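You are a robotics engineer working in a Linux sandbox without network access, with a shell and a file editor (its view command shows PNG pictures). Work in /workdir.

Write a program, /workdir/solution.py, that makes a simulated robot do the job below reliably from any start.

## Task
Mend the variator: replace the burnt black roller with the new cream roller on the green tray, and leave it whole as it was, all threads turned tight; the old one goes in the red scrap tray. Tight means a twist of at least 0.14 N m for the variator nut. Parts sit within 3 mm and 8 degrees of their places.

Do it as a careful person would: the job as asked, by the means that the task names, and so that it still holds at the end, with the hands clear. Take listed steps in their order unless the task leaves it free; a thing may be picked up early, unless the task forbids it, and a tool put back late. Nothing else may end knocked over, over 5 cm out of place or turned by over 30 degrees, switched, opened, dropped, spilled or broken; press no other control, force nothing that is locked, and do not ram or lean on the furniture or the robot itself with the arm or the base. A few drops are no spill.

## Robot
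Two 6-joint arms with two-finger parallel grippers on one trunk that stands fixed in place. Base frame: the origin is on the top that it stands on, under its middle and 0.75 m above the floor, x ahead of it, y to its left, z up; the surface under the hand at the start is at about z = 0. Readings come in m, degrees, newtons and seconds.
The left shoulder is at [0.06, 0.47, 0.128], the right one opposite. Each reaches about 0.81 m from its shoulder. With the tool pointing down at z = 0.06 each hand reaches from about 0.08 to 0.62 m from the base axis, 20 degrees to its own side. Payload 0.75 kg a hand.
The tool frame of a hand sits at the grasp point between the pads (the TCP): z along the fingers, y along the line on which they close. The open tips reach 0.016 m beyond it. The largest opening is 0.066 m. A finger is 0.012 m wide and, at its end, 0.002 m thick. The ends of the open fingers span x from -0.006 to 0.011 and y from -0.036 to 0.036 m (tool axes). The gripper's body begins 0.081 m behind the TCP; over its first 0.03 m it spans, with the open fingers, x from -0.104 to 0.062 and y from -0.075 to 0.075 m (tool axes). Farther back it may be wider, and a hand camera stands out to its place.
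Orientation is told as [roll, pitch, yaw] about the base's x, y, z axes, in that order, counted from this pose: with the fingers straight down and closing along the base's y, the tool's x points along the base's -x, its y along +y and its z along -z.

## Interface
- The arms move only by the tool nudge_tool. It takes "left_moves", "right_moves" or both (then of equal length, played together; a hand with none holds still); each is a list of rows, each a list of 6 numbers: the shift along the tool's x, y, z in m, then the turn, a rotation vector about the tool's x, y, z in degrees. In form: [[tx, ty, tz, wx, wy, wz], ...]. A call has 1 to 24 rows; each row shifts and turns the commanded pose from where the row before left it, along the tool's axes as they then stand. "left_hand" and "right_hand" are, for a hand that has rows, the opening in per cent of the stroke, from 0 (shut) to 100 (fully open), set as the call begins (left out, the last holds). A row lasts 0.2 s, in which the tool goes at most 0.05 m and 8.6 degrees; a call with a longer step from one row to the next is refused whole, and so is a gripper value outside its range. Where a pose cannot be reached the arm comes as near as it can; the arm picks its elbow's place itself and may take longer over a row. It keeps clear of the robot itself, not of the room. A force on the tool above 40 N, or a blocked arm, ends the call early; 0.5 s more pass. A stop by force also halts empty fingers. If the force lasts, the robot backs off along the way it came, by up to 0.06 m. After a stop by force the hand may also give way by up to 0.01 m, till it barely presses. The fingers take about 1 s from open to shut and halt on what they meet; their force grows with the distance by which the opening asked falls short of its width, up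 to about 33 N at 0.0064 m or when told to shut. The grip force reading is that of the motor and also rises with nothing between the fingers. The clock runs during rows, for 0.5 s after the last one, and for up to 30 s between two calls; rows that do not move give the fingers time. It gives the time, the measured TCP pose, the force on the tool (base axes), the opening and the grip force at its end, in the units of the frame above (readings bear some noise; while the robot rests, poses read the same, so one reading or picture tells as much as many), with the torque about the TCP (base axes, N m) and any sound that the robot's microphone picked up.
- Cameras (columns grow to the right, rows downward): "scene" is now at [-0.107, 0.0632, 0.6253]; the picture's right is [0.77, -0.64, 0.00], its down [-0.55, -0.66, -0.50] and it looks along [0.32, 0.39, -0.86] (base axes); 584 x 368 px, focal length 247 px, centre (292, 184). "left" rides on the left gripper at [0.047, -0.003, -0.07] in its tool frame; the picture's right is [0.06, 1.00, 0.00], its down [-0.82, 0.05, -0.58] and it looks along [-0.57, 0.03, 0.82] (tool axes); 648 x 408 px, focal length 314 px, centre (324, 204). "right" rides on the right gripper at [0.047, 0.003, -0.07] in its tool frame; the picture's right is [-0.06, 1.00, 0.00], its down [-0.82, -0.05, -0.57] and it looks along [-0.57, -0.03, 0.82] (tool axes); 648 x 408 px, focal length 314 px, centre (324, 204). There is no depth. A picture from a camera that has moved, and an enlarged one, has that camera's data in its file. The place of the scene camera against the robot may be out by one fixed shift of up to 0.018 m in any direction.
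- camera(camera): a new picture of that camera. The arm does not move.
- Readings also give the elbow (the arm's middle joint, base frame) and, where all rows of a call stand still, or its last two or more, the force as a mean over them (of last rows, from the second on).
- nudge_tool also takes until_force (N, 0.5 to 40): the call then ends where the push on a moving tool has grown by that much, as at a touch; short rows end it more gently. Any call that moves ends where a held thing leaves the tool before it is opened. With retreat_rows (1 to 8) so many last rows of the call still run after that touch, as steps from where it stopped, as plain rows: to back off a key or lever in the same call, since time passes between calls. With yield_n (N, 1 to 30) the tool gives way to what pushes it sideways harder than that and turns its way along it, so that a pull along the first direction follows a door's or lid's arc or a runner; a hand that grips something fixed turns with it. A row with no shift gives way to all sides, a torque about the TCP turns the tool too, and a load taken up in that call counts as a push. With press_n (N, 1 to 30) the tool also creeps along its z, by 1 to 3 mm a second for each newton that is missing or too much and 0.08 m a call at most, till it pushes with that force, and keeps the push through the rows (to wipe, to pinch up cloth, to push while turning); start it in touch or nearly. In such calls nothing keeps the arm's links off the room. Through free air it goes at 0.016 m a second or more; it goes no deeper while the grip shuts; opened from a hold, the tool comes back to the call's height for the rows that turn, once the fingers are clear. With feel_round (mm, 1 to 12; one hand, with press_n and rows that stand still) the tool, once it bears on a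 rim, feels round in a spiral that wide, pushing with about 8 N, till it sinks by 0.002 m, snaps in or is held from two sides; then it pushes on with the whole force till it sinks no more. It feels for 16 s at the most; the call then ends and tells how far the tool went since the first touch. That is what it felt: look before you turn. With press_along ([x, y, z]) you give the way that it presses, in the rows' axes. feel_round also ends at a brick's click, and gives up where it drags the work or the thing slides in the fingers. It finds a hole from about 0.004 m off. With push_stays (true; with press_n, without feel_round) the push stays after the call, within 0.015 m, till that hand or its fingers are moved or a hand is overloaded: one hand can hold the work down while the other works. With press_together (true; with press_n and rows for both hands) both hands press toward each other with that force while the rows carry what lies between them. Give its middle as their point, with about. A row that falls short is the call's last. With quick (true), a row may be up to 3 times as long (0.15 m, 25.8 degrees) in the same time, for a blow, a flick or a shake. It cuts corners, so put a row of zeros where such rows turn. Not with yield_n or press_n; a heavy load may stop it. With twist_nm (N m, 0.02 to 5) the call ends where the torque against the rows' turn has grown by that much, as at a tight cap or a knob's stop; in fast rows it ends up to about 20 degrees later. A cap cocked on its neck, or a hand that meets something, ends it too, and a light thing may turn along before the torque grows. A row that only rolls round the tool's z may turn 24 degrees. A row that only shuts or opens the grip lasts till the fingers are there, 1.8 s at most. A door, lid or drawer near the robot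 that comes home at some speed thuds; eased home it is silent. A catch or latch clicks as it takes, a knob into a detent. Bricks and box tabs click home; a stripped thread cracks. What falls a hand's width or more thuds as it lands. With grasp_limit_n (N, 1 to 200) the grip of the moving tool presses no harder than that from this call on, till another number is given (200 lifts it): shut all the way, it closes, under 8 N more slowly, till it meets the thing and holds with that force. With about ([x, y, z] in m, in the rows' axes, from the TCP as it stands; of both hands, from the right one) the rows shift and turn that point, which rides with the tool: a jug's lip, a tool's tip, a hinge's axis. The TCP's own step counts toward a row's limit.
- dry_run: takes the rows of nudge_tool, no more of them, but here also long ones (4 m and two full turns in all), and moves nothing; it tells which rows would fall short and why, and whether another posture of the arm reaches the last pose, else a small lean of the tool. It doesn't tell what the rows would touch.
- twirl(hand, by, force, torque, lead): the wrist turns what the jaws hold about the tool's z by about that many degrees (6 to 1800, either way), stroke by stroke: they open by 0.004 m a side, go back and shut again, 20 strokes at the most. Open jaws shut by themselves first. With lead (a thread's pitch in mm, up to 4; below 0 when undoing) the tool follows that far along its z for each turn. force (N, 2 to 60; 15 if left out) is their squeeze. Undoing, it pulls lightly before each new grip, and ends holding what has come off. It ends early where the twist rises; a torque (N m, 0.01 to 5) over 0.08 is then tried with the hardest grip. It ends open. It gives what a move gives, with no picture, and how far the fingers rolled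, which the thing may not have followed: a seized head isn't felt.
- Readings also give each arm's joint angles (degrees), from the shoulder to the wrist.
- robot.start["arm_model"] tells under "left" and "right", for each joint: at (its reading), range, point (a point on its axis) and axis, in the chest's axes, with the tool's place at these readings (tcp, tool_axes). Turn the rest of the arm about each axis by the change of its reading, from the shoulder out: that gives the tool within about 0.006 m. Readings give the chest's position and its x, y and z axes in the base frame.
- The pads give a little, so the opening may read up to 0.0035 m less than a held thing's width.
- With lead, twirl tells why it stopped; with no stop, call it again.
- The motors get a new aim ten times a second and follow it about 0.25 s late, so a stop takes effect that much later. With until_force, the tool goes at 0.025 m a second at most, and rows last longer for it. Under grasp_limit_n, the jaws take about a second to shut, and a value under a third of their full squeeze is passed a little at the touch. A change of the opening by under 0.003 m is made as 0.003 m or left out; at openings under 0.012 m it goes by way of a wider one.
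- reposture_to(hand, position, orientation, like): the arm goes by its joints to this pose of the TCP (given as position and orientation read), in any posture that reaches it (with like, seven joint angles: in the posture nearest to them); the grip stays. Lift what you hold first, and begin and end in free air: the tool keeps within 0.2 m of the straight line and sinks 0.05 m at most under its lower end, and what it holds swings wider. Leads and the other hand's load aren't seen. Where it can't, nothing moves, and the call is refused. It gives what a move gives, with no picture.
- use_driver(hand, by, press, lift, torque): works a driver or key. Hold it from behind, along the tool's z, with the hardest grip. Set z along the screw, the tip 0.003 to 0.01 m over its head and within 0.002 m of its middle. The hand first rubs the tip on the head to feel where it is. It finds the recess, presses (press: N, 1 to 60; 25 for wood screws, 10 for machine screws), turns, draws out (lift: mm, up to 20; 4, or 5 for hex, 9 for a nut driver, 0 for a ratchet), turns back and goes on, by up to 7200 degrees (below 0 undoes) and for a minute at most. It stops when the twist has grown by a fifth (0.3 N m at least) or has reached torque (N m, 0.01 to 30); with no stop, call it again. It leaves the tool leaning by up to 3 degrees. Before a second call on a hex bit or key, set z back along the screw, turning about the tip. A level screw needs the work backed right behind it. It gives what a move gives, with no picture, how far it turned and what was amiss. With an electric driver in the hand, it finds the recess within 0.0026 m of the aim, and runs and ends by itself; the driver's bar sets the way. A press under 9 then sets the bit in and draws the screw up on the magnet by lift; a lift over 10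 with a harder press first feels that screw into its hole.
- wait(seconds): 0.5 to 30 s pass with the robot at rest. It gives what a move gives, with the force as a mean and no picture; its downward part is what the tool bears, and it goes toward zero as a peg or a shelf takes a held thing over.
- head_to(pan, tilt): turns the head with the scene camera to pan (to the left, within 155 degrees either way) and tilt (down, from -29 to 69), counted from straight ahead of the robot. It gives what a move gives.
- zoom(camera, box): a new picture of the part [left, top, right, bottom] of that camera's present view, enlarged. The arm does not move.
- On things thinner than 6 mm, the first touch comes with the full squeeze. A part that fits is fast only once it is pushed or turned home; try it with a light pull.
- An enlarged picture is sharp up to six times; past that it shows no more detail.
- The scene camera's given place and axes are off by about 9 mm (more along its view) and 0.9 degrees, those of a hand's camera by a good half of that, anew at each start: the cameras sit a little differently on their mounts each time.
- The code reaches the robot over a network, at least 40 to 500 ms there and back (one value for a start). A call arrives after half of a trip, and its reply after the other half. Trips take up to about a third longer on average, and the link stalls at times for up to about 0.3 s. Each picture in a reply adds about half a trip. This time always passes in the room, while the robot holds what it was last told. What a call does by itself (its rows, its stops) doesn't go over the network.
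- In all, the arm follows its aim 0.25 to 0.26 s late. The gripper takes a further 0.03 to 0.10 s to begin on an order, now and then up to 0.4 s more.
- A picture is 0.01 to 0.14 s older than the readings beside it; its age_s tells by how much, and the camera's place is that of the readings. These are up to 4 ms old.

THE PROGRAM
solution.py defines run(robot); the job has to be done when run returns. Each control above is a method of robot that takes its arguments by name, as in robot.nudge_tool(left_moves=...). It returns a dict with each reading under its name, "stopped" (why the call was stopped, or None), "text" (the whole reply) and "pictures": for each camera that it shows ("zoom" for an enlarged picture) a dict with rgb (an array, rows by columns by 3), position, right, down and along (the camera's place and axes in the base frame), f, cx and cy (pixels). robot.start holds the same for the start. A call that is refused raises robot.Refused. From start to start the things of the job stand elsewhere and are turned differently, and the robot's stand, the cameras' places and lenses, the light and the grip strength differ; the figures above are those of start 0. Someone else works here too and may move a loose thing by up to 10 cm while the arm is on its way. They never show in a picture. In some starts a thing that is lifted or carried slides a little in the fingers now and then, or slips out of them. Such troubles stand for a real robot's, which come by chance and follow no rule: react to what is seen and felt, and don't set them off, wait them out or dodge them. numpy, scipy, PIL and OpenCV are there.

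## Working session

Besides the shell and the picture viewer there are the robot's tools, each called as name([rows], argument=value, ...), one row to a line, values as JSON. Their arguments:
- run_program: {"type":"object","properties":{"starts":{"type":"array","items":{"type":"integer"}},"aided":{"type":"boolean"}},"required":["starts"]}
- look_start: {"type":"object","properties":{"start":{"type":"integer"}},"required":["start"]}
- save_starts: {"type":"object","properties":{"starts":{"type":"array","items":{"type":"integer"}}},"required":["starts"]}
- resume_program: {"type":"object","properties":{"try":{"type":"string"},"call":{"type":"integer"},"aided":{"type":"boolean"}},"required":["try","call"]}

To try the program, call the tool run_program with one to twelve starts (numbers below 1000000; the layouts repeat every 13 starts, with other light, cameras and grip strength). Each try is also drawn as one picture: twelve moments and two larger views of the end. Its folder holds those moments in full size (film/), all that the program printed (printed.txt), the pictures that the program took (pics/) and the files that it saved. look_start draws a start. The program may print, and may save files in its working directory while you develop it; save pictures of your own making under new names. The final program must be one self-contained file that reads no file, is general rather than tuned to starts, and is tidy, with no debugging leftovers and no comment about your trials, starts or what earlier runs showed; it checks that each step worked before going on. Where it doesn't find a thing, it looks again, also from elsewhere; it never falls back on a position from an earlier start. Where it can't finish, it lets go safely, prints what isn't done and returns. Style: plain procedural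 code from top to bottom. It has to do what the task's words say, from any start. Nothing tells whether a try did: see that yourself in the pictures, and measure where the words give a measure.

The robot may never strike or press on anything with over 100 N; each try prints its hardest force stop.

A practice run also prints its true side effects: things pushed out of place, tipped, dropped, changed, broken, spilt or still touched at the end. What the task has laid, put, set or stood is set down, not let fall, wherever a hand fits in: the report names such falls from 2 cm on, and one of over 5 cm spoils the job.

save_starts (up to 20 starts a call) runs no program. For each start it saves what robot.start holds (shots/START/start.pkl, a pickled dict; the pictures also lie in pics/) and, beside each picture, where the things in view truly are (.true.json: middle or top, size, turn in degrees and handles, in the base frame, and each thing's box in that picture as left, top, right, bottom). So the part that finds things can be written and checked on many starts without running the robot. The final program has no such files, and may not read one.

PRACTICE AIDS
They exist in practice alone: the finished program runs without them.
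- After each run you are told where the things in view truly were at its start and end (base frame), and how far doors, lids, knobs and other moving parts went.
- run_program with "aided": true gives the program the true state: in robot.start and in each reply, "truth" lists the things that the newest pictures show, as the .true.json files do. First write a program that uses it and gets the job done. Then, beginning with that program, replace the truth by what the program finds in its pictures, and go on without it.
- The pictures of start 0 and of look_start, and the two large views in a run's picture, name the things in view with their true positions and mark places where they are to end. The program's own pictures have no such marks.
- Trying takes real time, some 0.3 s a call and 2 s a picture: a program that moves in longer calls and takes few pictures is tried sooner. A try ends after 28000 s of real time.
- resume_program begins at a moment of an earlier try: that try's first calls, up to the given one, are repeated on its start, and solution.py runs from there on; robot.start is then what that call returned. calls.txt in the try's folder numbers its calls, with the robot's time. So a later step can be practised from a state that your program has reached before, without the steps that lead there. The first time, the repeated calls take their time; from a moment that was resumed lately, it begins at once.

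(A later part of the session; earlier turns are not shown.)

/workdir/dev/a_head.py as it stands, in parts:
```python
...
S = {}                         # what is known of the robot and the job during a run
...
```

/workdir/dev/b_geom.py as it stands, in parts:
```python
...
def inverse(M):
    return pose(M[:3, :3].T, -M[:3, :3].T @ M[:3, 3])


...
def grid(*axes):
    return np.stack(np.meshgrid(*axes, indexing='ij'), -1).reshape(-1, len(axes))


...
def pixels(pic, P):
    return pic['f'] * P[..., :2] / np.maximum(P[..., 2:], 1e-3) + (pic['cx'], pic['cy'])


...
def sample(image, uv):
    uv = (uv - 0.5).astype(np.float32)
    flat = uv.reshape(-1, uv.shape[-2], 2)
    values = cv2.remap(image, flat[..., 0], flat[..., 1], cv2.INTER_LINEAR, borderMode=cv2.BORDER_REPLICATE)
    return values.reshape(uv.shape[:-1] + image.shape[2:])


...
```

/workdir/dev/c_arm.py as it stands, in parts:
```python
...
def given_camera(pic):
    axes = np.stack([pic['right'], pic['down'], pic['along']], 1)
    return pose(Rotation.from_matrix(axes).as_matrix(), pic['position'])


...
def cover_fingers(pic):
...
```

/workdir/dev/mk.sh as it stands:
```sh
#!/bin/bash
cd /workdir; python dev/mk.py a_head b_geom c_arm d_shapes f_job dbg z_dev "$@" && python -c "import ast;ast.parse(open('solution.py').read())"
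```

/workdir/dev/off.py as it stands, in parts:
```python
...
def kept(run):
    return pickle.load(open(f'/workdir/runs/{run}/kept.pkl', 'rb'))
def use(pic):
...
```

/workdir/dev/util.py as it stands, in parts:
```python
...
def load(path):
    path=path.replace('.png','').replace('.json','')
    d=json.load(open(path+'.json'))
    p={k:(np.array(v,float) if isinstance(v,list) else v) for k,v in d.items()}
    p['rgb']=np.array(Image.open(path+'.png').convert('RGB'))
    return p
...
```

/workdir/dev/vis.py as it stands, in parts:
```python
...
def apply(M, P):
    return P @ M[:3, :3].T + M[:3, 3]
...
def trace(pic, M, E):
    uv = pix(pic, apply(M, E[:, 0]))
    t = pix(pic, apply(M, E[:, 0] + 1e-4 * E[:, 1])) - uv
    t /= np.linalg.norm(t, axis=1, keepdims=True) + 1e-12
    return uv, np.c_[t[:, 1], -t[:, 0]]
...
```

```bash
cd /workdir; dev/L 014_start0 190 'MARK nut over' | cut -c1-170 | sed 's/ lean / l/; s/ yaw / y/; s/slack/sl/' | head -100
```

```text
MARK nut over shaft 321
  #322 t=457.3 at [323.3, 279.7, 122.1] sl [-4.0, 7.9, -4.2] y-29.5/-0.8 l2.2 F [0.9, -0.2, 2.3] Tz 0.03 w 0.0209 33.5
  FIT nut [321.0, 281.1, 101.0] off [-0.3, 0.2, -2.1] y179.8 l0.6 q 0.82
IN HAND nut [3.0, 0.2, 18.8] -> [3.6, 0.2, 20.7] l1.6
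  FIT closed [316.7, 288.9, 0.1] off [-0.0, -0.3, 0.1] y-10.0 l0.5 q 0.67
  #325 t=460.5 at [320.2, 285.7, 109.6] sl [-3.8, 8.3, 1.6] y-29.5/-0.8 l1.4 F [2.4, -1.8, 0.2] Tz 0.0 w 0.0209 33.1
  #326 t=461.5 at [319.9, 286.0, 110.4] sl [-3.9, 8.0, 2.0] y-29.5/-0.8 l1.5 F [2.7, -1.6, -1.4] Tz -0.01 w 0.0209 33.1
  #327 t=462.5 at [319.7, 286.1, 110.4] sl [-3.9, 7.9, 2.5] y-29.5/-0.8 l1.5 F [3.7, -2.5, -0.7] Tz -0.03 w 0.0209 32.8
  #328 t=463.6 at [319.6, 286.2, 110.4] sl [-3.8, 7.8, 3.1] y-29.5/-0.8 l1.5 F [3.5, -2.2, -0.4] Tz -0.01 w 0.0209 33.0
  #329 t=464.6 at [319.5, 286.4, 110.4] sl [-3.7, 7.6, 3.7] y-29.5/-0.8 l1.5 F [2.4, -2.3, -1.0] Tz -0.02 w 0.0209 33.5
  #330 t=465.6 at [319.1, 286.9, 110.4] sl [-3.1, 7.1, 4.2] y-29.5/-0.8 l1.3 F [1.2, -1.0, -1.2] Tz -0.02 w 0.0209 32.2
  #331 t=467.7 at [319.1, 286.9, 106.7] sl [-3.1, 7.1, 0.0] y-29.5/-0.8 l1.8 F [1.1, 0.6, -1.2] Tz 0.01 w 0.0209 33.2 stopped in row 6 UF
FOOT 85.9
   TRUTH pulley [315.0, 287.0, 45.0] -69.0 0; nut [315.0, 287.0, 93.0] -180.0 2;
  #332 t=468.8 at [319.2, 286.9, 106.7] sl [-3.2, 7.1, -2.0] y-29.5/-0.8 l1.9 F [-0.5, -0.6, 0.4] Tz -0.01 w 0.0209 32.8
  #333 t=474.0 at [313.7, 289.9, 104.2] sl [2.3, 4.1, -0.3] y-203.2/-0.0 l0.6 F [-10.6, 6.5, 7.6] Tz 0.04 w 0.0209 32.8
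  #334 t=475.4 at [315.2, 285.0, 105.7] sl [-1.5, 4.9, -1.5] y-203.2/-0.4 l1.6 F [-1.9, 1.9, 0.1] Tz 0.02 w 0.0359 0.1
  #335 t=479.2 at [316.2, 283.5, 105.7] sl [-2.5, 6.4, -1.5] y96.8/-1.0 l1.8 F [-0.4, -0.1, -0.6] Tz -0.01 w 0.0359 0.0
  FIT closed [316.2, 289.7, -0.4] off [-0.4, -0.3, -0.4] y-10.0 l0.5 q 0.77
NUT [-0.3, 0.1, 83.1] y6.4 q 0.85
   TRUTH pulley [315.0, 287.0, 45.0] -69.0 0; nut [315.0, 287.0, 91.0] 7.0 0;
  #337 t=481.1 at [317.4, 286.2, 106.1] sl [-2.9, 8.5, -3.5] y96.8/-0.5 l2.1 F [0.8, -1.0, 0.9] Tz 0.01 w 0.0359 0.0
  #338 t=482.2 at [318.2, 287.0, 104.9] sl [-3.9, 8.5, -4.2] y96.8/-0.5 l2.3 F [0.3, -0.8, 1.5] Tz 0.01 w 0.0359 0.1
  #339 t=483.2 at [317.9, 287.4, 104.0] sl [-4.4, 8.1, -4.4] y96.8/-0.5 l2.4 F [0.5, 0.3, 1.4] Tz -0.01 w 0.0359 0.1
  #340 t=484.3 at [317.0, 288.2, 102.5] sl [-4.1, 7.3, -3.4] y96.8/-0.5 l2.2 F [1.5, -0.8, 0.8] Tz 0.01 w 0.0359 0.0
  #341 t=485.3 at [317.0, 288.3, 102.4] sl [-3.9, 7.2, -2.8] y96.8/-0.5 l2.1 F [0.1, -1.0, -0.2] Tz -0.02 w 0.0359 0.1
  #342 t=486.3 at [316.9, 288.3, 102.4] sl [-3.7, 7.2, -2.1] y96.8/-0.5 l2.1 F [-0.2, 0.9, -0.3] Tz -0.01 w 0.0359 0.0
  #343 t=487.4 at [316.9, 288.3, 102.3] sl [-3.5, 7.2, -1.4] y96.8/-0.5 l2.1 F [0.9, 0.0, 0.6] Tz 0.01 w 0.0359 0.0
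  #344 t=488.4 at [316.6, 288.5, 102.3] sl [-2.9, 7.0, -0.7] y96.8/-0.5 l2.0 F [0.4, 0.6, -0.8] Tz 0.0 w 0.0359 0.1
  #345 t=490.2 at [316.8, 288.3, 102.8] sl [-0.2, 0.2, -0.5] y96.8/-0.3 l0.9 F [-7.1, 6.9, 1.8] Tz -0.02 w 0.0211 33.6
  #346 t=491.2 at [316.9, 288.3, 102.8] sl [-0.3, 0.2, -2.0] y96.8/-0.2 l0.9 F [-9.3, 8.7, 4.8] Tz -0.03 w 0.0211 33.0
  #347 t=495.1 at [317.2, 288.3, 101.3] sl [-0.6, 0.2, -0.5] y-203.3/0.2 l0.7 F [-5.8, 7.8, 2.5] Tz 0.05 w 0.0211 32.8
  #348 t=497.6 at [318.8, 283.7, 102.6] sl [-1.6, 4.6, -1.3] y-203.3/-0.3 l1.7 F [-2.2, 0.5, 0.0] Tz -0.02 w 0.0359 0.0
  #349 t=501.5 at [320.7, 282.6, 103.5] sl [-3.5, 5.7, -2.2] y96.7/-0.6 l2.0 F [0.2, -1.2, 0.7] Tz 0.0 w 0.0359 0.1
  FIT closed [316.8, 289.4, 0.1] off [-0.4, -0.2, 0.1] y-10.1 l0.1 q 0.80
NUT [-0.3, -0.2, 82.3] y-32.6 q 0.84
   TRUTH pulley [315.0, 287.0, 45.0] -69.0 0; nut [315.0, 287.0, 90.0] 148.0 0;
  #351 t=503.6 at [320.6, 282.3, 103.2] sl [-3.4, 6.0, -2.1] y117.4/-0.6 l2.0 F [0.7, -1.2, 0.4] Tz 0.02 w 0.0359 0.1
  #352 t=504.7 at [317.4, 286.3, 100.2] sl [-3.2, 7.7, 0.4] y117.4/-0.6 l1.5 F [2.7, -2.3, -0.9] Tz 0.03 w 0.0359 0.0
  #353 t=505.7 at [317.5, 287.5, 101.0] sl [-3.7, 8.0, 1.2] y117.4/-0.6 l1.6 F [2.6, -2.2, -0.7] Tz 0.01 w 0.0359 0.1
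  #354 t=506.8 at [317.6, 288.2, 101.7] sl [-4.3, 7.3, 1.5] y117.4/-0.6 l1.6 F [2.1, -1.4, -1.2] Tz -0.02 w 0.0359 0.1
  #355 t=507.9 at [316.9, 288.5, 102.4] sl [-4.2, 7.0, 1.4] y117.4/-0.6 l1.6 F [2.9, -2.0, -0.2] Tz -0.01 w 0.0359 0.0
  #356 t=509.0 at [316.8, 288.5, 102.5] sl [-4.1, 7.0, 1.3] y117.4/-0.6 l1.6 F [2.4, -1.0, -1.7] Tz -0.01 w 0.0359 0.1
  #357 t=510.0 at [316.7, 288.6, 102.5] sl [-4.0, 6.9, 1.3] y117.4/-0.6 l1.6 F [2.0, -1.2, -1.6] Tz -0.01 w 0.0359 0.0
  #358 t=511.0 at [316.7, 288.6, 102.7] sl [-3.8, 6.9, 1.1] y117.4/-0.6 l1.6 F [3.1, -2.4, -0.4] Tz 0.01 w 0.0359 0.0
  #359 t=512.1 at [316.6, 288.7, 102.8] sl [-3.6, 6.8, 0.8] y117.4/-0.6 l1.6 F [2.2, -2.1, -0.3] Tz -0.03 w 0.0359 0.1
  #360 t=514.0 at [316.5, 289.0, 102.9] sl [0.1, -0.3, -0.1] y117.4/-0.5 l0.7 F [-9.4, 8.6, 2.6] Tz 0.0 w 0.0211 33.1
  #361 t=515.1 at [316.5, 288.9, 102.9] sl [0.1, -0.2, -1.7] y117.4/-0.4 l0.7 F [-9.5, 9.6, 4.0] Tz -0.05 w 0.0211 32.5
  #362 t=519.1 at [316.7, 288.6, 101.5] sl [-0.1, 0.1, -0.3] y-203.2/0.6 l0.7 F [-5.1, 6.9, 0.7] Tz 0.06 w 0.0211 33.0
  #363 t=521.2 at [318.7, 284.2, 103.3] sl [-2.0, 4.4, -1.8] y-203.2/-0.2 l1.6 F [-2.6, 2.8, -0.2] Tz 0.02 w 0.0359 0.1
  #364 t=525.0 at [319.5, 283.3, 103.6] sl [-2.8, 5.3, -2.1] y96.8/-0.8 l1.8 F [1.4, -0.1, -0.1] Tz 0.03 w 0.0359 0.1
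  FIT closed [317.0, 289.6, 0.0] off [0.1, 0.1, 0.0] y-10.1 l0.1 q 0.81
NUT [-0.3, 0.2, 80.4] y0.7 q 0.84
   TRUTH pulley [315.0, 287.0, 45.0] -69.0 0; nut [315.0, 287.0, 88.0] -119.0 0;
  #366 t=526.7 at [319.6, 282.5, 103.4] sl [-2.9, 6.1, -1.9] y90.7/-0.1 l1.9 F [1.8, -0.6, 0.5] Tz 0.03 w 0.0359 0.0
  #367 t=527.7 at [317.7, 285.8, 99.2] sl [-3.2, 8.4, 0.3] y90.7/-0.4 l1.5 F [2.5, -1.9, -0.6] Tz -0.03 w 0.0359 0.0
  #368 t=528.7 at [317.2, 286.6, 99.5] sl [-3.3, 8.9, 1.0] y90.7/-0.5 l1.5 F [2.8, -1.5, -0.3] Tz -0.01 w 0.0359 0.0
  #369 t=529.8 at [317.2, 286.9, 99.5] sl [-3.6, 8.6, 1.7] y90.7/-0.5 l1.5 F [2.9, -1.6, 0.2] Tz 0.02 w 0.0359 0.0
  #370 t=530.8 at [317.1, 287.6, 100.0] sl [-3.7, 7.9, 1.9] y90.7/-0.5 l1.5 F [1.5, -1.6, -1.1] Tz 0.0 w 0.0359 0.1
  #371 t=531.8 at [317.1, 287.6, 100.1] sl [-3.9, 7.9, 2.2] y90.7/-0.5 l1.5 F [2.6, -1.6, -1.6] Tz -0.03 w 0.0359 0.1
  #372 t=532.9 at [316.9, 288.0, 100.2] sl [-3.8, 7.5, 2.5] y90.7/-0.5 l1.4 F [1.5, -1.3, -0.8] Tz 0.03 w 0.0359 0.0
  #373 t=533.9 at [316.3, 288.5, 100.4] sl [-3.3, 7.0, 2.5] y90.7/-0.5 l1.3 F [1.1, -0.3, -1.9] Tz 0.04 w 0.0359 0.1
  #374 t=534.9 at [316.3, 288.5, 100.6] sl [-2.8, 7.0, 2.4] y90.7/-0.5 l1.3 F [1.7, -1.6, -1.2] Tz 0.01 w 0.0359 0.1
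  #375 t=536.7 at [316.8, 288.5, 100.8] sl [-0.5, 0.0, -0.2] y90.7/-0.2 l1.1 F [-7.1, 7.0, 1.0] Tz -0.06 w 0.0211 32.8
  #376 t=537.7 at [316.8, 288.5, 100.7] sl [-0.5, 0.0, -1.5] y90.7/-0.2 l1.1 F [-8.7, 7.5, 4.3] Tz -0.02 w 0.0211 32.7
  #377 t=541.6 at [317.1, 288.6, 99.4] sl [-0.8, -0.1, -0.2] y-203.3/0.3 l0.8 F [-4.7, 7.2, 0.4] Tz 0.01 w 0.0211 32.2
  #378 t=544.5 at [319.0, 283.8, 100.8] sl [-1.9, 4.8, -1.4] y-203.3/-0.3 l1.7 F [-1.6, 1.0, 0.7] Tz -0.04 w 0.0359 0.1
  #379 t=548.4 at [319.3, 282.2, 101.5] sl [-2.2, 6.4, -2.1] y96.7/-1.2 l1.8 F [-1.7, 1.6, 0.7] Tz -0.05 w 0.0359 0.0
  FIT closed [317.0, 289.2, 0.1] off [0.1, -0.3, 0.1] y-10.1 l0.1 q 0.82
NUT [-0.1, -0.4, 80.1] y-16.0 q 0.80
   TRUTH pulley [315.0, 287.0, 45.0] -69.0 0; nut [315.0, 287.0, 87.0] -15.0 0;
  #381 t=550.4 at [320.0, 282.0, 101.5] sl [-2.9, 6.6, -2.2] y74.0/-0.3 l2.0 F [-0.6, 0.5, -1.0] Tz -0.01 w 0.0359 0.2
  #382 t=551.5 at [319.5, 285.4, 99.5] sl [-4.7, 9.0, -1.1] y74.0/-0.7 l1.5 F [1.8, -0.4, 1.5] Tz 0.02 w 0.0359 0.0
  #383 t=552.5 at [317.8, 286.7, 97.9] sl [-4.9, 8.6, 1.0] y74.0/-0.7 l1.3 F [3.4, -1.5, -0.2] Tz 0.01 w 0.0359 0.2
  #384 t=553.5 at [317.5, 286.8, 98.9] sl [-5.2, 8.5, 1.6] y74.0/-0.7 l1.4 F [1.9, -1.9, -1.4] Tz -0.03 w 0.0359 0.1
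  #385 t=554.5 at [316.9, 287.3, 100.0] sl [-4.9, 8.0, 1.4] y74.0/-0.7 l1.4 F [1.9, -2.0, -0.3] Tz -0.02 w 0.0359 0.0
  #386 t=555.5 at [316.8, 287.4, 100.1] sl [-4.6, 7.9, 1.5] y74.0/-0.7 l1.4 F [2.8, -1.2, -0.4] Tz 0.01 w 0.0359 0.0
  #387 t=556.6 at [316.4, 287.4, 100.5] sl [-4.0, 7.9, 1.1] y74.0/-0.7 l1.4 F [2.1, -2.1, -1.1] Tz -0.02 w 0.0359 0.0
  #388 t=557.7 at [316.5, 287.8, 100.6] sl [-3.5, 7.5, 0.8] y74.0/-0.7 l1.4 F [2.0, -1.8, -0.7] Tz 0.01 w 0.0359 0.1
  #389 t=558.7 at [316.5, 287.8, 100.7] sl [-3.0, 7.5, 0.5] y74.0/-0.7 l1.4 F [3.0, -0.6, -1.6] Tz 0.0 w 0.0359 0.0
  #390 t=560.6 at [316.6, 287.8, 100.8] sl [-0.1, 0.0, -0.1] y74.0/-0.4 l1.2 F [-8.2, 7.7, 1.6] Tz -0.05 w 0.0211 33.0
  #391 t=561.7 at [316.7, 287.8, 100.7] sl [-0.2, 0.0, -1.3] y74.0/-0.4 l1.1 F [-9.2, 9.5, 5.8] Tz 0.02 w 0.0211 32.8
  #392 t=565.3 at [317.9, 288.2, 99.6] sl [-1.4, -0.4, -0.2] y-203.4/0.3 l0.8 F [-6.3, 7.3, 0.6] Tz 0.02 w 0.0211 32.8
  #393 t=566.8 at [318.7, 283.1, 100.9] sl [-0.8, 5.1, -1.3] y-203.4/-0.6 l1.7 F [-1.0, 1.1, 0.4] Tz -0.03 w 0.0359 0.0
  #394 t=570.7 at [320.7, 282.6, 101.5] sl [-2.8, 5.6, -1.9] y96.6/-0.8 l1.8 F [-1.5, 0.9, 0.3] Tz -0.01 w 0.0359 0.1
  FIT closed [317.1, 289.1, 0.0] off [-0.0, -0.1, 0.0] y-10.1 l0.1 q 0.80
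NUT [-0.2, -0.2, 78.9] y-26.0 q 0.85
   TRUTH pulley [315.0, 287.0, 45.0] -69.0 0; nut [315.0, 287.0, 86.0] 155.0 0;
  #396 t=572.9 at [320.8, 282.2, 101.5] sl [-2.9, 6.0, -1.9] y124.0/-0.6 l1.9 F [0.0, 0.2, 0.1] Tz 0.02 w 0.0359 0.0
  #397 t=574.0 at [318.6, 285.2, 98.1] sl [-3.7, 8.5, -0.2] y124.0/-0.6 l1.4 F [3.6, -1.8, 0.4] Tz 0.03 w 0.0359 0.1
  #398 t=575.0 at [317.2, 286.2, 98.7] sl [-3.6, 8.9, -0.1] y124.0/-0.6 l1.4 F [2.8, -1.4, -0.7] Tz 0.04 w 0.0359 0.0
  #399 t=576.1 at [317.3, 287.1, 98.9] sl [-3.8, 8.0, -0.0] y124.0/-0.6 l1.5 F [2.9, -2.1, 0.8] Tz 0.05 w 0.0359 0.2
  #400 t=577.1 at [316.8, 287.6, 98.2] sl [-3.5, 7.5, 0.8] y124.0/-0.6 l1.3 F [2.9, -2.4, 0.5] Tz 0.0 w 0.0359 0.1
  #401 t=578.1 at [316.7, 287.7, 98.1] sl [-3.3, 7.4, 1.5] y124.0/-0.6 l1.3 F [2.4, -1.4, -1.2] Tz -0.01 w 0.0359 0.0
  #402 t=579.2 at [316.6, 287.8, 98.2] sl [-2.9, 7.3, 2.1] y124.0/-0.6 l1.3 F [0.9, -0.4, -1.0] Tz 0.02 w 0.0359 0.0
  #403 t=580.2 at [316.6, 287.8, 98.3] sl [-2.6, 7.3, 2.6] y124.0/-0.6 l1.3 F [0.4, -1.3, -1.0] Tz 0.02 w 0.0359 0.0
  #404 t=581.2 at [316.2, 288.0, 98.6] sl [-1.8, 7.1, 2.9] y124.0/-0.6 l1.2 F [2.1, -0.7, -2.0] Tz 0.0 w 0.0359 0.0
  #405 t=583.0 at [317.3, 288.2, 99.5] sl [-1.1, -0.2, -0.9] y124.0/-0.2 l1.2 F [-6.9, 7.5, 2.0] Tz -0.01 w 0.0211 33.0
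  #406 t=584.1 at [317.3, 288.2, 99.5] sl [-1.1, -0.2, -2.5] y124.0/-0.1 l1.2 F [-8.1, 10.6, 6.4] Tz -0.01 w 0.0211 32.9
  #407 t=588.1 at [317.5, 288.1, 97.6] sl [-1.3, -0.1, -0.6] y-203.2/0.7 l0.7 F [-7.4, 8.2, 0.5] Tz 0.01 w 0.0211 32.6
```

save_starts(starts=[13,14,15,16,17,18,19,20,21,22,23,24,25,26,27,28,29,30,31,32])

```text
shots/13: start.pkl, pics/000_scene.true.json, pics/000_right.true.json, pics/000_left.true.json
shots/14: start.pkl, pics/000_scene.true.json, pics/000_right.true.json, pics/000_left.true.json
shots/15: start.pkl, pics/000_scene.true.json, pics/000_right.true.json, pics/000_left.true.json
shots/16: start.pkl, pics/000_scene.true.json, pics/000_right.true.json, pics/000_left.true.json
shots/17: start.pkl, pics/000_scene.true.json, pics/000_right.true.json, pics/000_left.true.json
shots/18: start.pkl, pics/000_scene.true.json, pics/000_right.true.json, pics/000_left.true.json
shots/19: start.pkl, pics/000_scene.true.json, pics/000_right.true.json, pics/000_left.true.json
shots/20: start.pkl, pics/000_scene.true.json, pics/000_right.true.json, pics/000_left.true.json
shots/21: start.pkl, pics/000_scene.true.json, pics/000_right.true.json, pics/000_left.true.json
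shots/22: start.pkl, pics/000_scene.true.json, pics/000_right.true.json, pics/000_left.true.json
shots/23: start.pkl, pics/000_scene.true.json, pics/000_right.true.json, pics/000_left.true.json
shots/24: start.pkl, pics/000_scene.true.json, pics/000_right.true.json, pics/000_left.true.json
shots/25: start.pkl, pics/000_scene.true.json, pics/000_right.true.json, pics/000_left.true.json
shots/26: start.pkl, pics/000_scene.true.json, pics/000_right.true.json, pics/000_left.true.json
shots/27: start.pkl, pics/000_scene.true.json, pics/000_right.true.json, pics/000_left.true.json
shots/28: start.pkl, pics/000_scene.true.json, pics/000_right.true.json, pics/000_left.true.json
shots/29: start.pkl, pics/000_scene.true.json, pics/000_right.true.json, pics/000_left.true.json
shots/30: start.pkl, pics/000_scene.true.json, pics/000_right.true.json, pics/000_left.true.json
shots/31: start.pkl, pics/000_scene.true.json, pics/000_right.true.json, pics/000_left.true.json
shots/32: start.pkl, pics/000_scene.true.json, pics/000_right.true.json, pics/000_left.true.json
```

save_starts(starts=[33,34,35,36,37,38,39,40,41,42,43,44,45,46,47,48,49,50,51,52])

```text
shots/33: start.pkl, pics/000_scene.true.json, pics/000_right.true.json, pics/000_left.true.json
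shots/34: start.pkl, pics/000_scene.true.json, pics/000_right.true.json, pics/000_left.true.json
shots/35: start.pkl, pics/000_scene.true.json, pics/000_right.true.json, pics/000_left.true.json
shots/36: start.pkl, pics/000_scene.true.json, pics/000_right.true.json, pics/000_left.true.json
shots/37: start.pkl, pics/000_scene.true.json, pics/000_right.true.json, pics/000_left.true.json
shots/38: start.pkl, pics/000_scene.true.json, pics/000_right.true.json, pics/000_left.true.json
shots/39: start.pkl, pics/000_scene.true.json, pics/000_right.true.json, pics/000_left.true.json
shots/40: start.pkl, pics/000_scene.true.json, pics/000_right.true.json, pics/000_left.true.json
shots/41: start.pkl, pics/000_scene.true.json, pics/000_right.true.json, pics/000_left.true.json
shots/42: start.pkl, pics/000_scene.true.json, pics/000_right.true.json, pics/000_left.true.json
shots/43: start.pkl, pics/000_scene.true.json, pics/000_right.true.json, pics/000_left.true.json
shots/44: start.pkl, pics/000_scene.true.json, pics/000_right.true.json, pics/000_left.true.json
shots/45: start.pkl, pics/000_scene.true.json, pics/000_right.true.json, pics/000_left.true.json
shots/46: start.pkl, pics/000_scene.true.json, pics/000_right.true.json, pics/000_left.true.json
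shots/47: start.pkl, pics/000_scene.true.json, pics/000_right.true.json, pics/000_left.true.json
shots/48: start.pkl, pics/000_scene.true.json, pics/000_right.true.json, pics/000_left.true.json
shots/49: start.pkl, pics/000_scene.true.json, pics/000_right.true.json, pics/000_left.true.json
shots/50: start.pkl, pics/000_scene.true.json, pics/000_right.true.json, pics/000_left.true.json
shots/51: start.pkl, pics/000_scene.true.json, pics/000_right.true.json, pics/000_left.true.json
shots/52: start.pkl, pics/000_scene.true.json, pics/000_right.true.json, pics/000_left.true.json
```

```bash
cd /workdir/dev; cat vis.py | sed -n 1,200p | grep -n "def draw" -A14; grep -n "def sheet" -A12 vis.py
cat > ld.py <<'EOF'
"""loads the final-program parts into this namespace for offline use"""
import pickle, json, sys, time
for _f in ('a_head', 'b_geom', 'c_arm', 'd_shapes', 'e_find'):
    try: exec(open(f'/workdir/dev/{_f}.py').read())
    except FileNotFoundError: pass
from PIL import Image
def log(r): pass
def say(*a): pass
def keep(p): pass
def fitted(*a): pass
def mm(v): return np.round(np.asarray(v) * 1000, 1).tolist()
def start(n): return pickle.load(open(f'/workdir/shots/{n}/start.pkl', 'rb'))
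def true(n, cam='scene'): return {t['name']: t for t in json.load(open(f'/workdir/shots/{n}/pics/000_{cam}.true.json'))['things']}
def kept(run): return pickle.load(open(f'/workdir/runs/{run}/kept.pkl', 'rb'))
def use(pic):
    S.update(pic['state'])
    if 'read' in pic: cover_fingers(pic)
    return pic
def tr(pic, name): return [t for t in pic['truth'] if t['name'] == name]
def sheet(ims, cols, out):
    w = max(i.shape[1] for i in ims); h = max(i.shape[0] for i in ims)
    M = np.zeros(((len(ims) + cols - 1) // cols * h, cols * w, 3), np.uint8)
    for k, i in enumerate(ims):
        if i.ndim == 2: i = np.dstack([i] * 3)
        M[k // cols * h:k // cols * h + i.shape[0], k % cols * w:k % cols * w + i.shape[1]] = i
    Image.fromarray(M).save(out)
def draw(pic, uvs, scale=1, text=None):
    im = cv2.resize(np.ascontiguousarray(pic['rgb']), None, fx=scale, fy=scale, interpolation=cv2.INTER_AREA if scale < 1 else cv2.INTER_CUBIC)
    for uv, col in zip(uvs, [(0, 255, 0), (255, 255, 0), (255, 0, 255), (0, 255, 255)] * 9):
        for u, v in uv:
            if abs(u) < 5000 and abs(v) < 5000: cv2.circle(im, (int(round(u * scale * 16 - 8)), int(round(v * scale * 16 - 8))), 12, col, -1, cv2.LINE_AA, 4)
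    if text: cv2.putText(im, text, (2, 12), 0, 0.45, (255, 255, 0), 1, cv2.LINE_AA)
    return im
def overlay(pic, items, scale=1, text=None): return draw(pic, [trace(pic, M, o)[0] for M, o in items], scale, text)
EOF
cat > t9.py <<'EOF'
exec(open('ld.py').read())
ims=[]
for n in list(range(0,53,5))+[8]:
    pic=start(n)['pictures']['scene']; C=given_camera(pic)
    g=grid(np.arange(0.62,-0.05,-0.002),np.arange(0.65,-0.1,-0.002),[0.01])
    uv=pixels(pic,apply(inverse(C),g)).reshape(335,-1,2)
    im=sample(pic['rgb'],uv)
    ims.append(im)
sheet(ims,4,'../pics/m.png')
for n in range(0,53):
    t=true(n); print(n,[ (t[k].get('centre') or t[k].get('top'))[:2] for k in ('variator nut','cream roller','scrap') if k in t], end=' | ' if n%2==0 else '\n')
EOF
python t9.py
```

```text
58:def draw(pic, uvs, scale=1, cols=((0,255,0),(255,0,0),(0,255,255),(255,255,0))):
59-    im = cv2.resize(pic['rgb'], None, fx=scale, fy=scale, interpolation=cv2.INTER_CUBIC)
60-    for k, uv in enumerate(uvs):
61-        for u, v in uv:
62-            if abs(u) < 3000 and abs(v) < 3000:
63-                cv2.circle(im, (int(round(u * scale * 16 - 8)), int(round(v * scale * 16 - 8))), 10, cols[k % len(cols)], -1, cv2.LINE_AA, 4)
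64-    return im
65-def sheet(ims, cols, out='pics/m.png', scale=1):
66-    h = max(i.shape[0] for i in ims); w = max(i.shape[1] for i in ims)
67-    rows = (len(ims) + cols - 1) // cols
68-    M = np.zeros((h * rows, w * cols, 3), np.uint8)
69-    for k, i in enumerate(ims): M[k // cols * h:k // cols * h + i.shape[0], k % cols * w:k % cols * w + i.shape[1]] = i
70-    if scale != 1: M = cv2.resize(M, None, fx=scale, fy=scale, interpolation=cv2.INTER_AREA)
71-    Image.fromarray(M).save(out)
72-def shift_search(pic, uv, n, rng, step=1.0, wt=None):
65:def sheet(ims, cols, out='pics/m.png', scale=1):
66-    h = max(i.shape[0] for i in ims); w = max(i.shape[1] for i in ims)
67-    rows = (len(ims) + cols - 1) // cols
68-    M = np.zeros((h * rows, w * cols, 3), np.uint8)
69-    for k, i in enumerate(ims): M[k // cols * h:k // cols * h + i.shape[0], k % cols * w:k % cols * w + i.shape[1]] = i
70-    if scale != 1: M = cv2.resize(M, None, fx=scale, fy=scale, interpolation=cv2.INTER_AREA)
71-    Image.fromarray(M).save(out)
72-def shift_search(pic, uv, n, rng, step=1.0, wt=None):
73-    img = image(pic)
74-    gx = cv2.Sobel(img, cv2.CV_32F, 1, 0) / 8; gy = cv2.Sobel(img, cv2.CV_32F, 0, 1) / 8
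75-    s = np.arange(-rng, rng + .1, step)
76-    D = np.stack(np.meshgrid(s, s), -1).reshape(-1, 2)
77-    Q = uv[None] + D[:, None]
0 [[0.315, 0.287], [0.209, 0.096], [0.326, 0.139]] | 1 [[0.305, 0.31], [0.207, 0.102], [0.359, 0.154]]
2 [[0.29, 0.28], [0.208, 0.126], [0.351, 0.14]] | 3 [[0.159, 0.274], [0.204, 0.113], [0.337, 0.14]]
4 [[0.253, 0.335], [0.213, 0.112], [0.352, 0.177]] | 5 [[0.224, 0.309], [0.223, 0.099], [0.334, 0.145]]
6 [[0.265, 0.294], [0.244, 0.13], [0.358, 0.145]] | 7 [[0.3, 0.346], [0.225, 0.081], [0.363, 0.151]]
8 [[0.138, 0.31], [0.19, 0.104], [0.334, 0.153]] | 9 [[0.283, 0.322], [0.231, 0.112], [0.354, 0.161]]
10 [[0.18, 0.317], [0.208, 0.111], [0.325, 0.141]] | 11 [[0.202, 0.303], [0.23, 0.087], [0.353, 0.156]]
12 [[0.208, 0.314], [0.219, 0.117], [0.357, 0.148]] | 13 [[0.315, 0.287], [0.209, 0.096], [0.326, 0.139]]
14 [[0.305, 0.31], [0.207, 0.102], [0.359, 0.154]] | 15 [[0.29, 0.28], [0.208, 0.126], [0.351, 0.14]]
16 [[0.159, 0.274], [0.337, 0.14]] | 17 [[0.253, 0.335], [0.213, 0.112], [0.352, 0.177]]
18 [[0.224, 0.309], [0.223, 0.099], [0.334, 0.145]] | 19 [[0.265, 0.294], [0.244, 0.13], [0.358, 0.145]]
20 [[0.3, 0.346], [0.225, 0.081], [0.363, 0.151]] | 21 [[0.138, 0.31], [0.19, 0.104], [0.334, 0.153]]
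22 [[0.283, 0.322], [0.231, 0.112], [0.354, 0.161]] | 23 [[0.18, 0.317], [0.208, 0.111], [0.325, 0.141]]
24 [[0.202, 0.303], [0.23, 0.087], [0.353, 0.156]] | 25 [[0.208, 0.314], [0.219, 0.117], [0.357, 0.148]]
26 [[0.315, 0.287], [0.209, 0.096], [0.326, 0.139]] | 27 [[0.305, 0.31], [0.207, 0.102], [0.359, 0.154]]
28 [[0.29, 0.28], [0.208, 0.126], [0.351, 0.14]] | 29 [[0.159, 0.274], [0.204, 0.113], [0.337, 0.14]]
30 [[0.253, 0.335], [0.213, 0.112], [0.352, 0.177]] | 31 [[0.224, 0.309], [0.223, 0.099], [0.334, 0.145]]
32 [[0.265, 0.294], [0.244, 0.13], [0.358, 0.145]] | 33 [[0.3, 0.346], [0.225, 0.081], [0.363, 0.151]]
34 [[0.138, 0.31], [0.19, 0.104], [0.334, 0.153]] | 35 [[0.283, 0.322], [0.231, 0.112], [0.354, 0.161]]
36 [[0.18, 0.317], [0.208, 0.111], [0.325, 0.141]] | 37 [[0.202, 0.303], [0.23, 0.087], [0.353, 0.156]]
38 [[0.208, 0.314], [0.219, 0.117], [0.357, 0.148]] | 39 [[0.315, 0.287], [0.209, 0.096], [0.326, 0.139]]
40 [[0.305, 0.31], [0.207, 0.102], [0.359, 0.154]] | 41 [[0.29, 0.28], [0.208, 0.126], [0.351, 0.14]]
42 [[0.159, 0.274], [0.204, 0.113], [0.337, 0.14]] | 43 [[0.253, 0.335], [0.213, 0.112], [0.352, 0.177]]
44 [[0.224, 0.309], [0.223, 0.099], [0.334, 0.145]] | 45 [[0.265, 0.294], [0.244, 0.13], [0.358, 0.145]]
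46 [[0.3, 0.346], [0.225, 0.081], [0.363, 0.151]] | 47 [[0.138, 0.31], [0.19, 0.104], [0.334, 0.153]]
48 [[0.283, 0.322], [0.231, 0.112], [0.354, 0.161]] | 49 [[0.18, 0.317], [0.208, 0.111], [0.325, 0.141]]
50 [[0.202, 0.303], [0.23, 0.087], [0.353, 0.156]] | 51 [[0.208, 0.314], [0.219, 0.117], [0.357, 0.148]]
52 [[0.315, 0.287], [0.209, 0.096], [0.326, 0.139]] | 
```

View /workdir/pics/m.png

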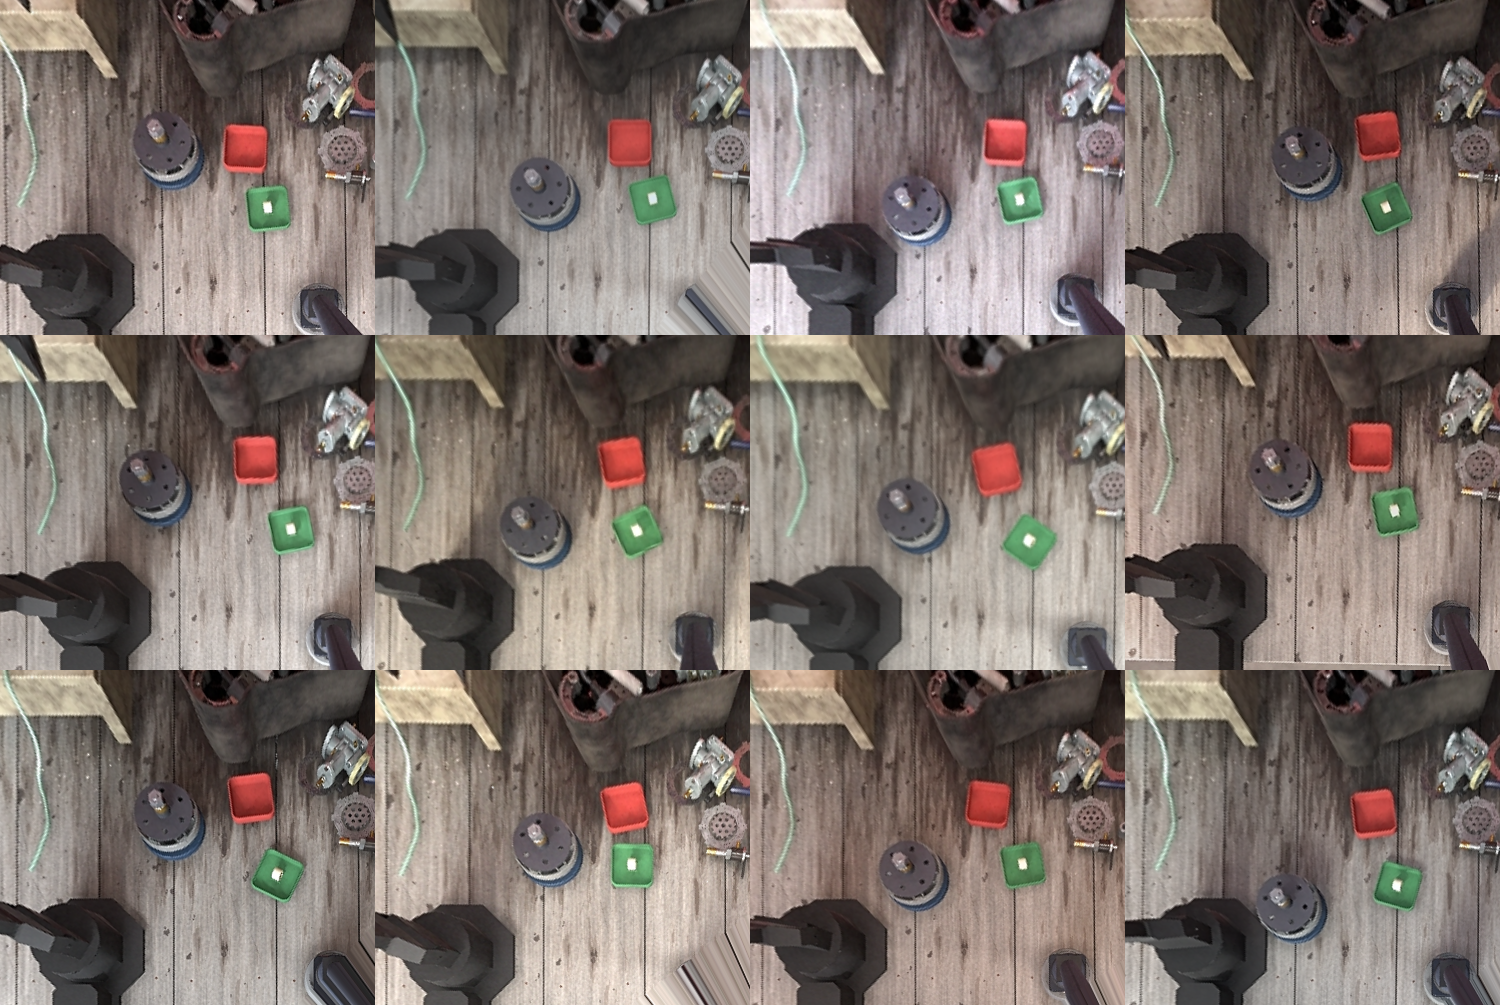

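```bash
cd /workdir; dev/L 014_start0 190 'MARK nut over' | cut -c1-170 | sed 's/ lean / l/; s/ yaw / y/; s/slack/sl/' | tail -14; dev/L 014_start0 190 'MARK fit the new' 'MARK put on the ramp' | cut -c1-150 | sed 's/ lean / l/; s/ yaw / y/; s/slack/sl/' | sed -n '18,60p'; dev/L 014_start0 190 'MARK take off the nut' 'TURNED' | cut -c1-150 | sed 's/ lean / l/; s/ yaw / y/; s/slack/sl/'
```

```text
  #505 t=732.3 at [318.2, 286.7, 94.1] sl [-0.6, 0.6, -0.8] y-141.1/0.6 l0.6 F [-2.0, 3.9, -0.2] Tz 0.03 w 0.0211 33.0
  #506 t=733.7 at [318.3, 286.6, 93.7] sl [-0.7, 0.7, -0.4] y-153.1/0.6 l0.7 F [-2.7, 4.8, -2.2] Tz 0.03 w 0.0211 32.5
  #507 t=735.1 at [318.4, 286.4, 93.6] sl [-0.8, 0.9, -0.4] y-165.1/0.6 l0.7 F [-2.5, 2.4, -3.1] Tz 0.05 w 0.0211 33.0
  #508 t=736.6 at [318.4, 286.1, 93.6] sl [-0.8, 1.2, -0.4] y-177.1/1.4 l0.7 F [-3.0, 3.7, -4.3] Tz 0.12 w 0.0211 33.3
  #509 t=738.0 at [318.5, 285.9, 93.8] sl [-0.9, 1.4, -0.7] y-189.1/1.8 l0.7 F [-2.2, 2.8, -1.5] Tz 0.24 w 0.0211 33.2
  #510 t=739.4 at [319.3, 285.6, 93.9] sl [-1.7, 1.7, -0.9] y-201.1/3.3 l1.0 F [0.5, 0.4, -1.2] Tz 0.44 w 0.0215 32.9
  #511 t=740.9 at [320.2, 281.3, 96.2] sl [-0.9, 4.3, -2.3] y-201.1/-0.2 l1.6 F [-0.4, 1.9, -1.8] Tz -0.03 w 0.0365 0.1
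  FIT closed [317.1, 286.3, -0.2] off [-0.5, -2.7, -0.2] y-8.8 l0.1 q 0.86
NUT [-0.8, -0.2, 72.6] y18.3 q 0.78
   TRUTH pulley [315.0, 284.0, 45.0] -68.0 0; nut [315.0, 284.0, 80.0] 79.0 0;
MARK back off 512
  #513 t=743.7 at [318.2, 282.6, 249.0] sl [1.1, 3.0, 1.0] y-201.1/-0.1 l1.2 F [1.2, -0.2, -1.6] Tz -0.02 w 0.0365 0.0
  #514 t=746.1 at [317.8, 282.1, 252.2] sl [1.5, 3.5, -2.2] y-65.4/-0.4 l1.4 F [-0.6, 0.7, -1.1] Tz -0.01 w 0.0365 0.1
  #515 t=747.9 at [317.4, 282.2, 252.4] sl [-0.5, 4.1, -2.4] y-35.6/-0.3 l1.3 F [1.6, -1.3, 0.8] Tz -0.03 w 0.0365 0.1
  #182 t=284.5 at [295.4, 258.2, 133.3] sl [-1.4, 2.6, 1.7] y50.1/-0.7 l0.6 F [2.2, -3.4, -0.1] Tz -0.03 w 0.0139 33.6
  FIT open [317.4, 289.0, 0.4] off [0.3, 0.6, 0.4] y-9.6 l0.2 q 0.78
  #184 t=287.1 at [298.2, 260.0, 85.7] sl [-1.6, 3.3, -4.8] y50.4/-0.5 l0.2 F [1.2, -0.9, 1.3] Tz -0.01 w 0.0139 32.6
  FIT roller [295.8, 257.8, 58.1] off [-0.0, 0.2, -0.7] y-130.2 l0.8 q 0.75
IN HAND roller [3.4, 0.3, 26.9] -> [3.4, 0.3, 26.9] l0.6
  FIT open [317.1, 288.1, -0.4] off [-0.0, -0.6, -0.4] y-9.8 l0.2 q 0.74
  #187 t=290.1 at [295.8, 263.6, 74.6] sl [-0.4, 2.2, -4.2] y50.4/-0.4 l0.4 F [-0.6, 0.2, 1.3] Tz 0.01 w 0.0139 32.2
  #188 t=291.2 at [296.2, 264.1, 72.0] sl [-0.1, 1.3, -3.6] y50.4/-0.4 l0.3 F [-0.2, 0.0, 0.6] Tz 0.05 w 0.0139 33.1
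  #189 t=292.2 at [296.8, 263.6, 70.2] sl [-0.3, 1.0, -3.8] y50.4/-0.4 l0.3 F [-0.8, -0.2, 1.2] Tz 0.06 w 0.0139 33.2
  #190 t=293.2 at [297.3, 263.0, 68.7] sl [-0.9, 1.1, -4.3] y50.4/-0.4 l0.3 F [0.2, -0.3, 1.1] Tz 0.03 w 0.0139 33.3
  #191 t=294.2 at [297.6, 262.7, 68.2] sl [-1.7, 1.5, -4.5] y50.4/-0.5 l0.3 F [0.7, -0.6, 2.0] Tz 0.03 w 0.0139 33.2
  #192 t=295.3 at [297.5, 263.1, 67.6] sl [-2.3, 1.4, -4.1] y50.4/-0.5 l0.3 F [0.2, -1.0, 1.2] Tz 0.03 w 0.0139 32.9
  #193 t=296.3 at [296.3, 264.1, 66.3] sl [-1.8, 0.4, -2.5] y50.4/-0.5 l0.3 F [0.3, -1.4, 0.8] Tz 0.0 w 0.0139 32.6
  #194 t=297.4 at [296.2, 264.1, 66.2] sl [-1.4, -0.4, -1.3] y50.4/-0.3 l0.3 F [0.4, 0.2, 0.1] Tz 0.0 w 0.0139 33.1
  #195 t=298.4 at [296.2, 264.1, 66.2] sl [-1.0, -1.2, -0.0] y50.4/-0.3 l0.3 F [0.4, 0.3, -0.8] Tz 0.02 w 0.0139 32.9
  #196 t=299.5 at [295.7, 263.7, 66.3] sl [-0.1, -1.7, 1.1] y50.4/-0.2 l0.4 F [-0.6, 0.7, -0.4] Tz -0.04 w 0.0139 32.6
  #197 t=301.4 at [296.1, 262.5, 65.6] sl [-0.5, -0.5, 0.0] y50.4/-0.2 l0.3 F [-1.8, 1.2, -0.3] Tz 0.01 w 0.0139 32.9 stopped in row 5 UF
FOOT 8.6
   TRUTH pulley [315.0, 287.0, 45.0] -69.0 0; cream roller [327.0, 254.0, 40.0] -69.0 90; cream roller [350.0, 281.0, 40.0] -9.0 89; cream roller [337
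  #198 t=303.2 at [294.7, 263.2, 85.2] sl [0.9, -1.2, 5.4] y50.4/-0.3 l1.0 F [-0.4, -0.6, -2.4] Tz -0.02 w 0.0139 33.2
  FIT open [317.4, 288.7, 0.1] off [0.0, 0.4, 0.1] y-13.9 l0.1 q 0.61
  #200 t=305.0 at [295.2, 263.0, 81.4] sl [-0.4, 2.1, -0.5] y46.1/-0.1 l0.4 F [1.9, -0.9, 0.9] Tz 0.01 w 0.0139 32.6
  FIT roller [292.7, 261.3, 54.6] off [0.0, 0.3, 0.1] y-133.8 l0.5 q 0.73
IN HAND roller [3.4, 0.3, 26.9] -> [3.5, 0.3, 26.7] l0.4
  FIT open [317.4, 288.4, -0.2] off [0.1, -0.1, -0.2] y-9.9 l0.1 q 0.81
  #203 t=307.8 at [297.1, 262.5, 76.1] sl [-0.9, 2.7, -3.4] y46.1/-0.2 l0.5 F [-0.4, -0.5, 1.4] Tz 0.02 w 0.0139 33.4
  #204 t=309.1 at [297.4, 263.6, 70.8] sl [-1.3, 2.1, -3.1] y46.1/-0.2 l0.5 F [-0.2, -0.9, 2.1] Tz 0.01 w 0.0139 32.9
  #205 t=310.2 at [296.7, 263.7, 68.6] sl [-0.9, 1.6, -2.9] y46.1/-0.2 l0.5 F [-0.4, 0.0, 2.7] Tz 0.02 w 0.0139 33.1
  #206 t=311.3 at [297.0, 264.0, 67.8] sl [-1.0, 0.9, -3.1] y46.1/-0.2 l0.4 F [0.1, 0.4, 1.2] Tz 0.01 w 0.0139 33.1
  #207 t=312.4 at [297.3, 263.7, 67.4] sl [-1.3, 0.5, -2.8] y46.1/-0.2 l0.5 F [0.5, -0.1, 1.3] Tz -0.01 w 0.0139 32.6
  #208 t=313.4 at [297.3, 263.8, 67.3] sl [-1.5, -0.0, -2.5] y46.1/-0.2 l0.5 F [-0.5, 0.7, 0.7] Tz 0.01 w 0.0139 33.0
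  #209 t=314.5 at [296.7, 263.5, 67.0] sl [-1.2, -0.2, -1.9] y46.1/-0.1 l0.5 F [-0.9, 0.8, 0.4] Tz 0.01 w 0.0139 32.6
  #210 t=315.6 at [296.3, 263.6, 66.7] sl [-0.5, -0.6, -1.2] y46.1/-0.1 l0.4 F [-0.8, 1.3, 0.2] Tz -0.02 w 0.0139 33.0
  #211 t=316.6 at [296.3, 263.4, 66.7] sl [0.0, -0.8, -0.5] y46.1/-0.1 l0.4 F [-1.6, 2.2, -0.7] Tz 0.03 w 0.0139 33.1
  #212 t=318.8 at [296.6, 262.7, 60.1] sl [-0.3, -0.1, 0.0] y46.1/0.1 l0.4 F [0.4, 0.6, -1.0] Tz 0.06 w 0.0139 32.9 stopped in row 7 UF
FOOT 3.4
   TRUTH pulley [315.0, 287.0, 45.0] -69.0 0; cream roller [327.0, 254.0, 40.0] -69.0 90; cream roller [350.0, 281.0, 40.0] -9.0 89; cream roller [280
  #213 t=320.8 at [295.2, 264.3, 80.9] sl [1.1, -1.7, 4.2] y46.1/-0.1 l1.2 F [1.1, -0.9, -2.1] Tz -0.02 w 0.0139 32.8
  FIT open [317.4, 288.3, 0.2] off [0.0, -0.2, 0.2] y-9.9 l0.0 q 0.78
  #215 t=322.5 at [297.0, 262.8, 81.3] sl [0.0, 0.2, -0.6] y50.1/-0.6 l0.5 F [1.1, -1.4, 0.0] Tz 0.03 w 0.0139 33.2
  FIT roller [294.5, 260.7, 54.3] off [0.1, 0.1, -0.3] y-130.2 l0.3 q 0.71
IN HAND roller [3.5, 0.3, 26.7] -> [3.4, 0.3, 26.9] l0.5
  FIT open [317.3, 288.4, -0.1] off [-0.1, 0.1, -0.1] y-9.9 l0.1 q 0.77
MARK take off the nut 6
  #7 t=11.1 at [316.9, 287.8, 115.4] sl [-0.6, 1.3, -3.4] y-170.2/0.1 l0.2 F [0.0, -0.3, 1.4] Tz -0.02 w 0.0359 0.0
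  FIT closed [316.9, 288.8, 0.1] off [0.6, -0.3, 0.1] y-9.6 l0.0 q 0.88
  FIT closed [316.8, 288.9, -0.1] off [-0.1, 0.1, -0.1] y-9.6 l0.0 q 0.88
NUT [-0.5, -0.0, 72.7] y-9.5 q 0.83
   TRUTH pulley [315.0, 287.0, 45.0] -69.0 0; nut [315.0, 287.0, 80.0] -69.0 0;
  #10 t=13.8 at [317.6, 287.6, 113.3] sl [-1.3, 1.5, -1.3] y-159.5/-0.6 l0.4 F [1.7, -1.2, 0.9] Tz 0.0 w 0.0359 0.0
  #11 t=15.5 at [316.8, 288.4, 102.8] sl [-1.2, 1.7, -3.1] y-159.5/-0.4 l0.5 F [0.2, -1.3, 1.8] Tz 0.02 w 0.0359 0.0
  #12 t=16.8 at [316.9, 288.5, 96.2] sl [-1.3, 1.9, -2.4] y-159.5/-0.4 l0.5 F [0.1, -0.4, 1.5] Tz -0.01 w 0.0359 0.0
  #13 t=17.8 at [316.6, 288.5, 93.1] sl [-1.1, 2.2, -2.6] y-159.5/-0.4 l0.5 F [-0.3, 0.1, 2.1] Tz 0.03 w 0.0359 0.1
  #14 t=19.6 at [316.5, 288.6, 92.9] sl [0.1, -0.1, 0.2] y-159.5/-0.2 l0.4 F [-0.5, 0.3, 0.6] Tz -0.02 w 0.0211 32.5
  #15 t=23.5 at [316.6, 288.5, 93.3] sl [0.0, 0.0, 0.1] y-99.5/-0.5 l0.3 F [-0.2, -0.2, 0.4] Tz -0.05 w 0.0211 33.0
  #16 t=24.5 at [316.7, 288.4, 93.3] sl [-0.1, 0.1, 0.7] y-99.5/-0.4 l0.3 F [-0.3, 0.0, -0.7] Tz -0.05 w 0.0211 33.0
  #17 t=27.8 at [317.0, 288.5, 94.2] sl [-0.4, 0.0, -0.2] y132.7/-0.7 l0.2 F [-2.5, 0.7, 5.1] Tz -0.06 w 0.0211 32.4
TURNED 292.1898257552984
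```

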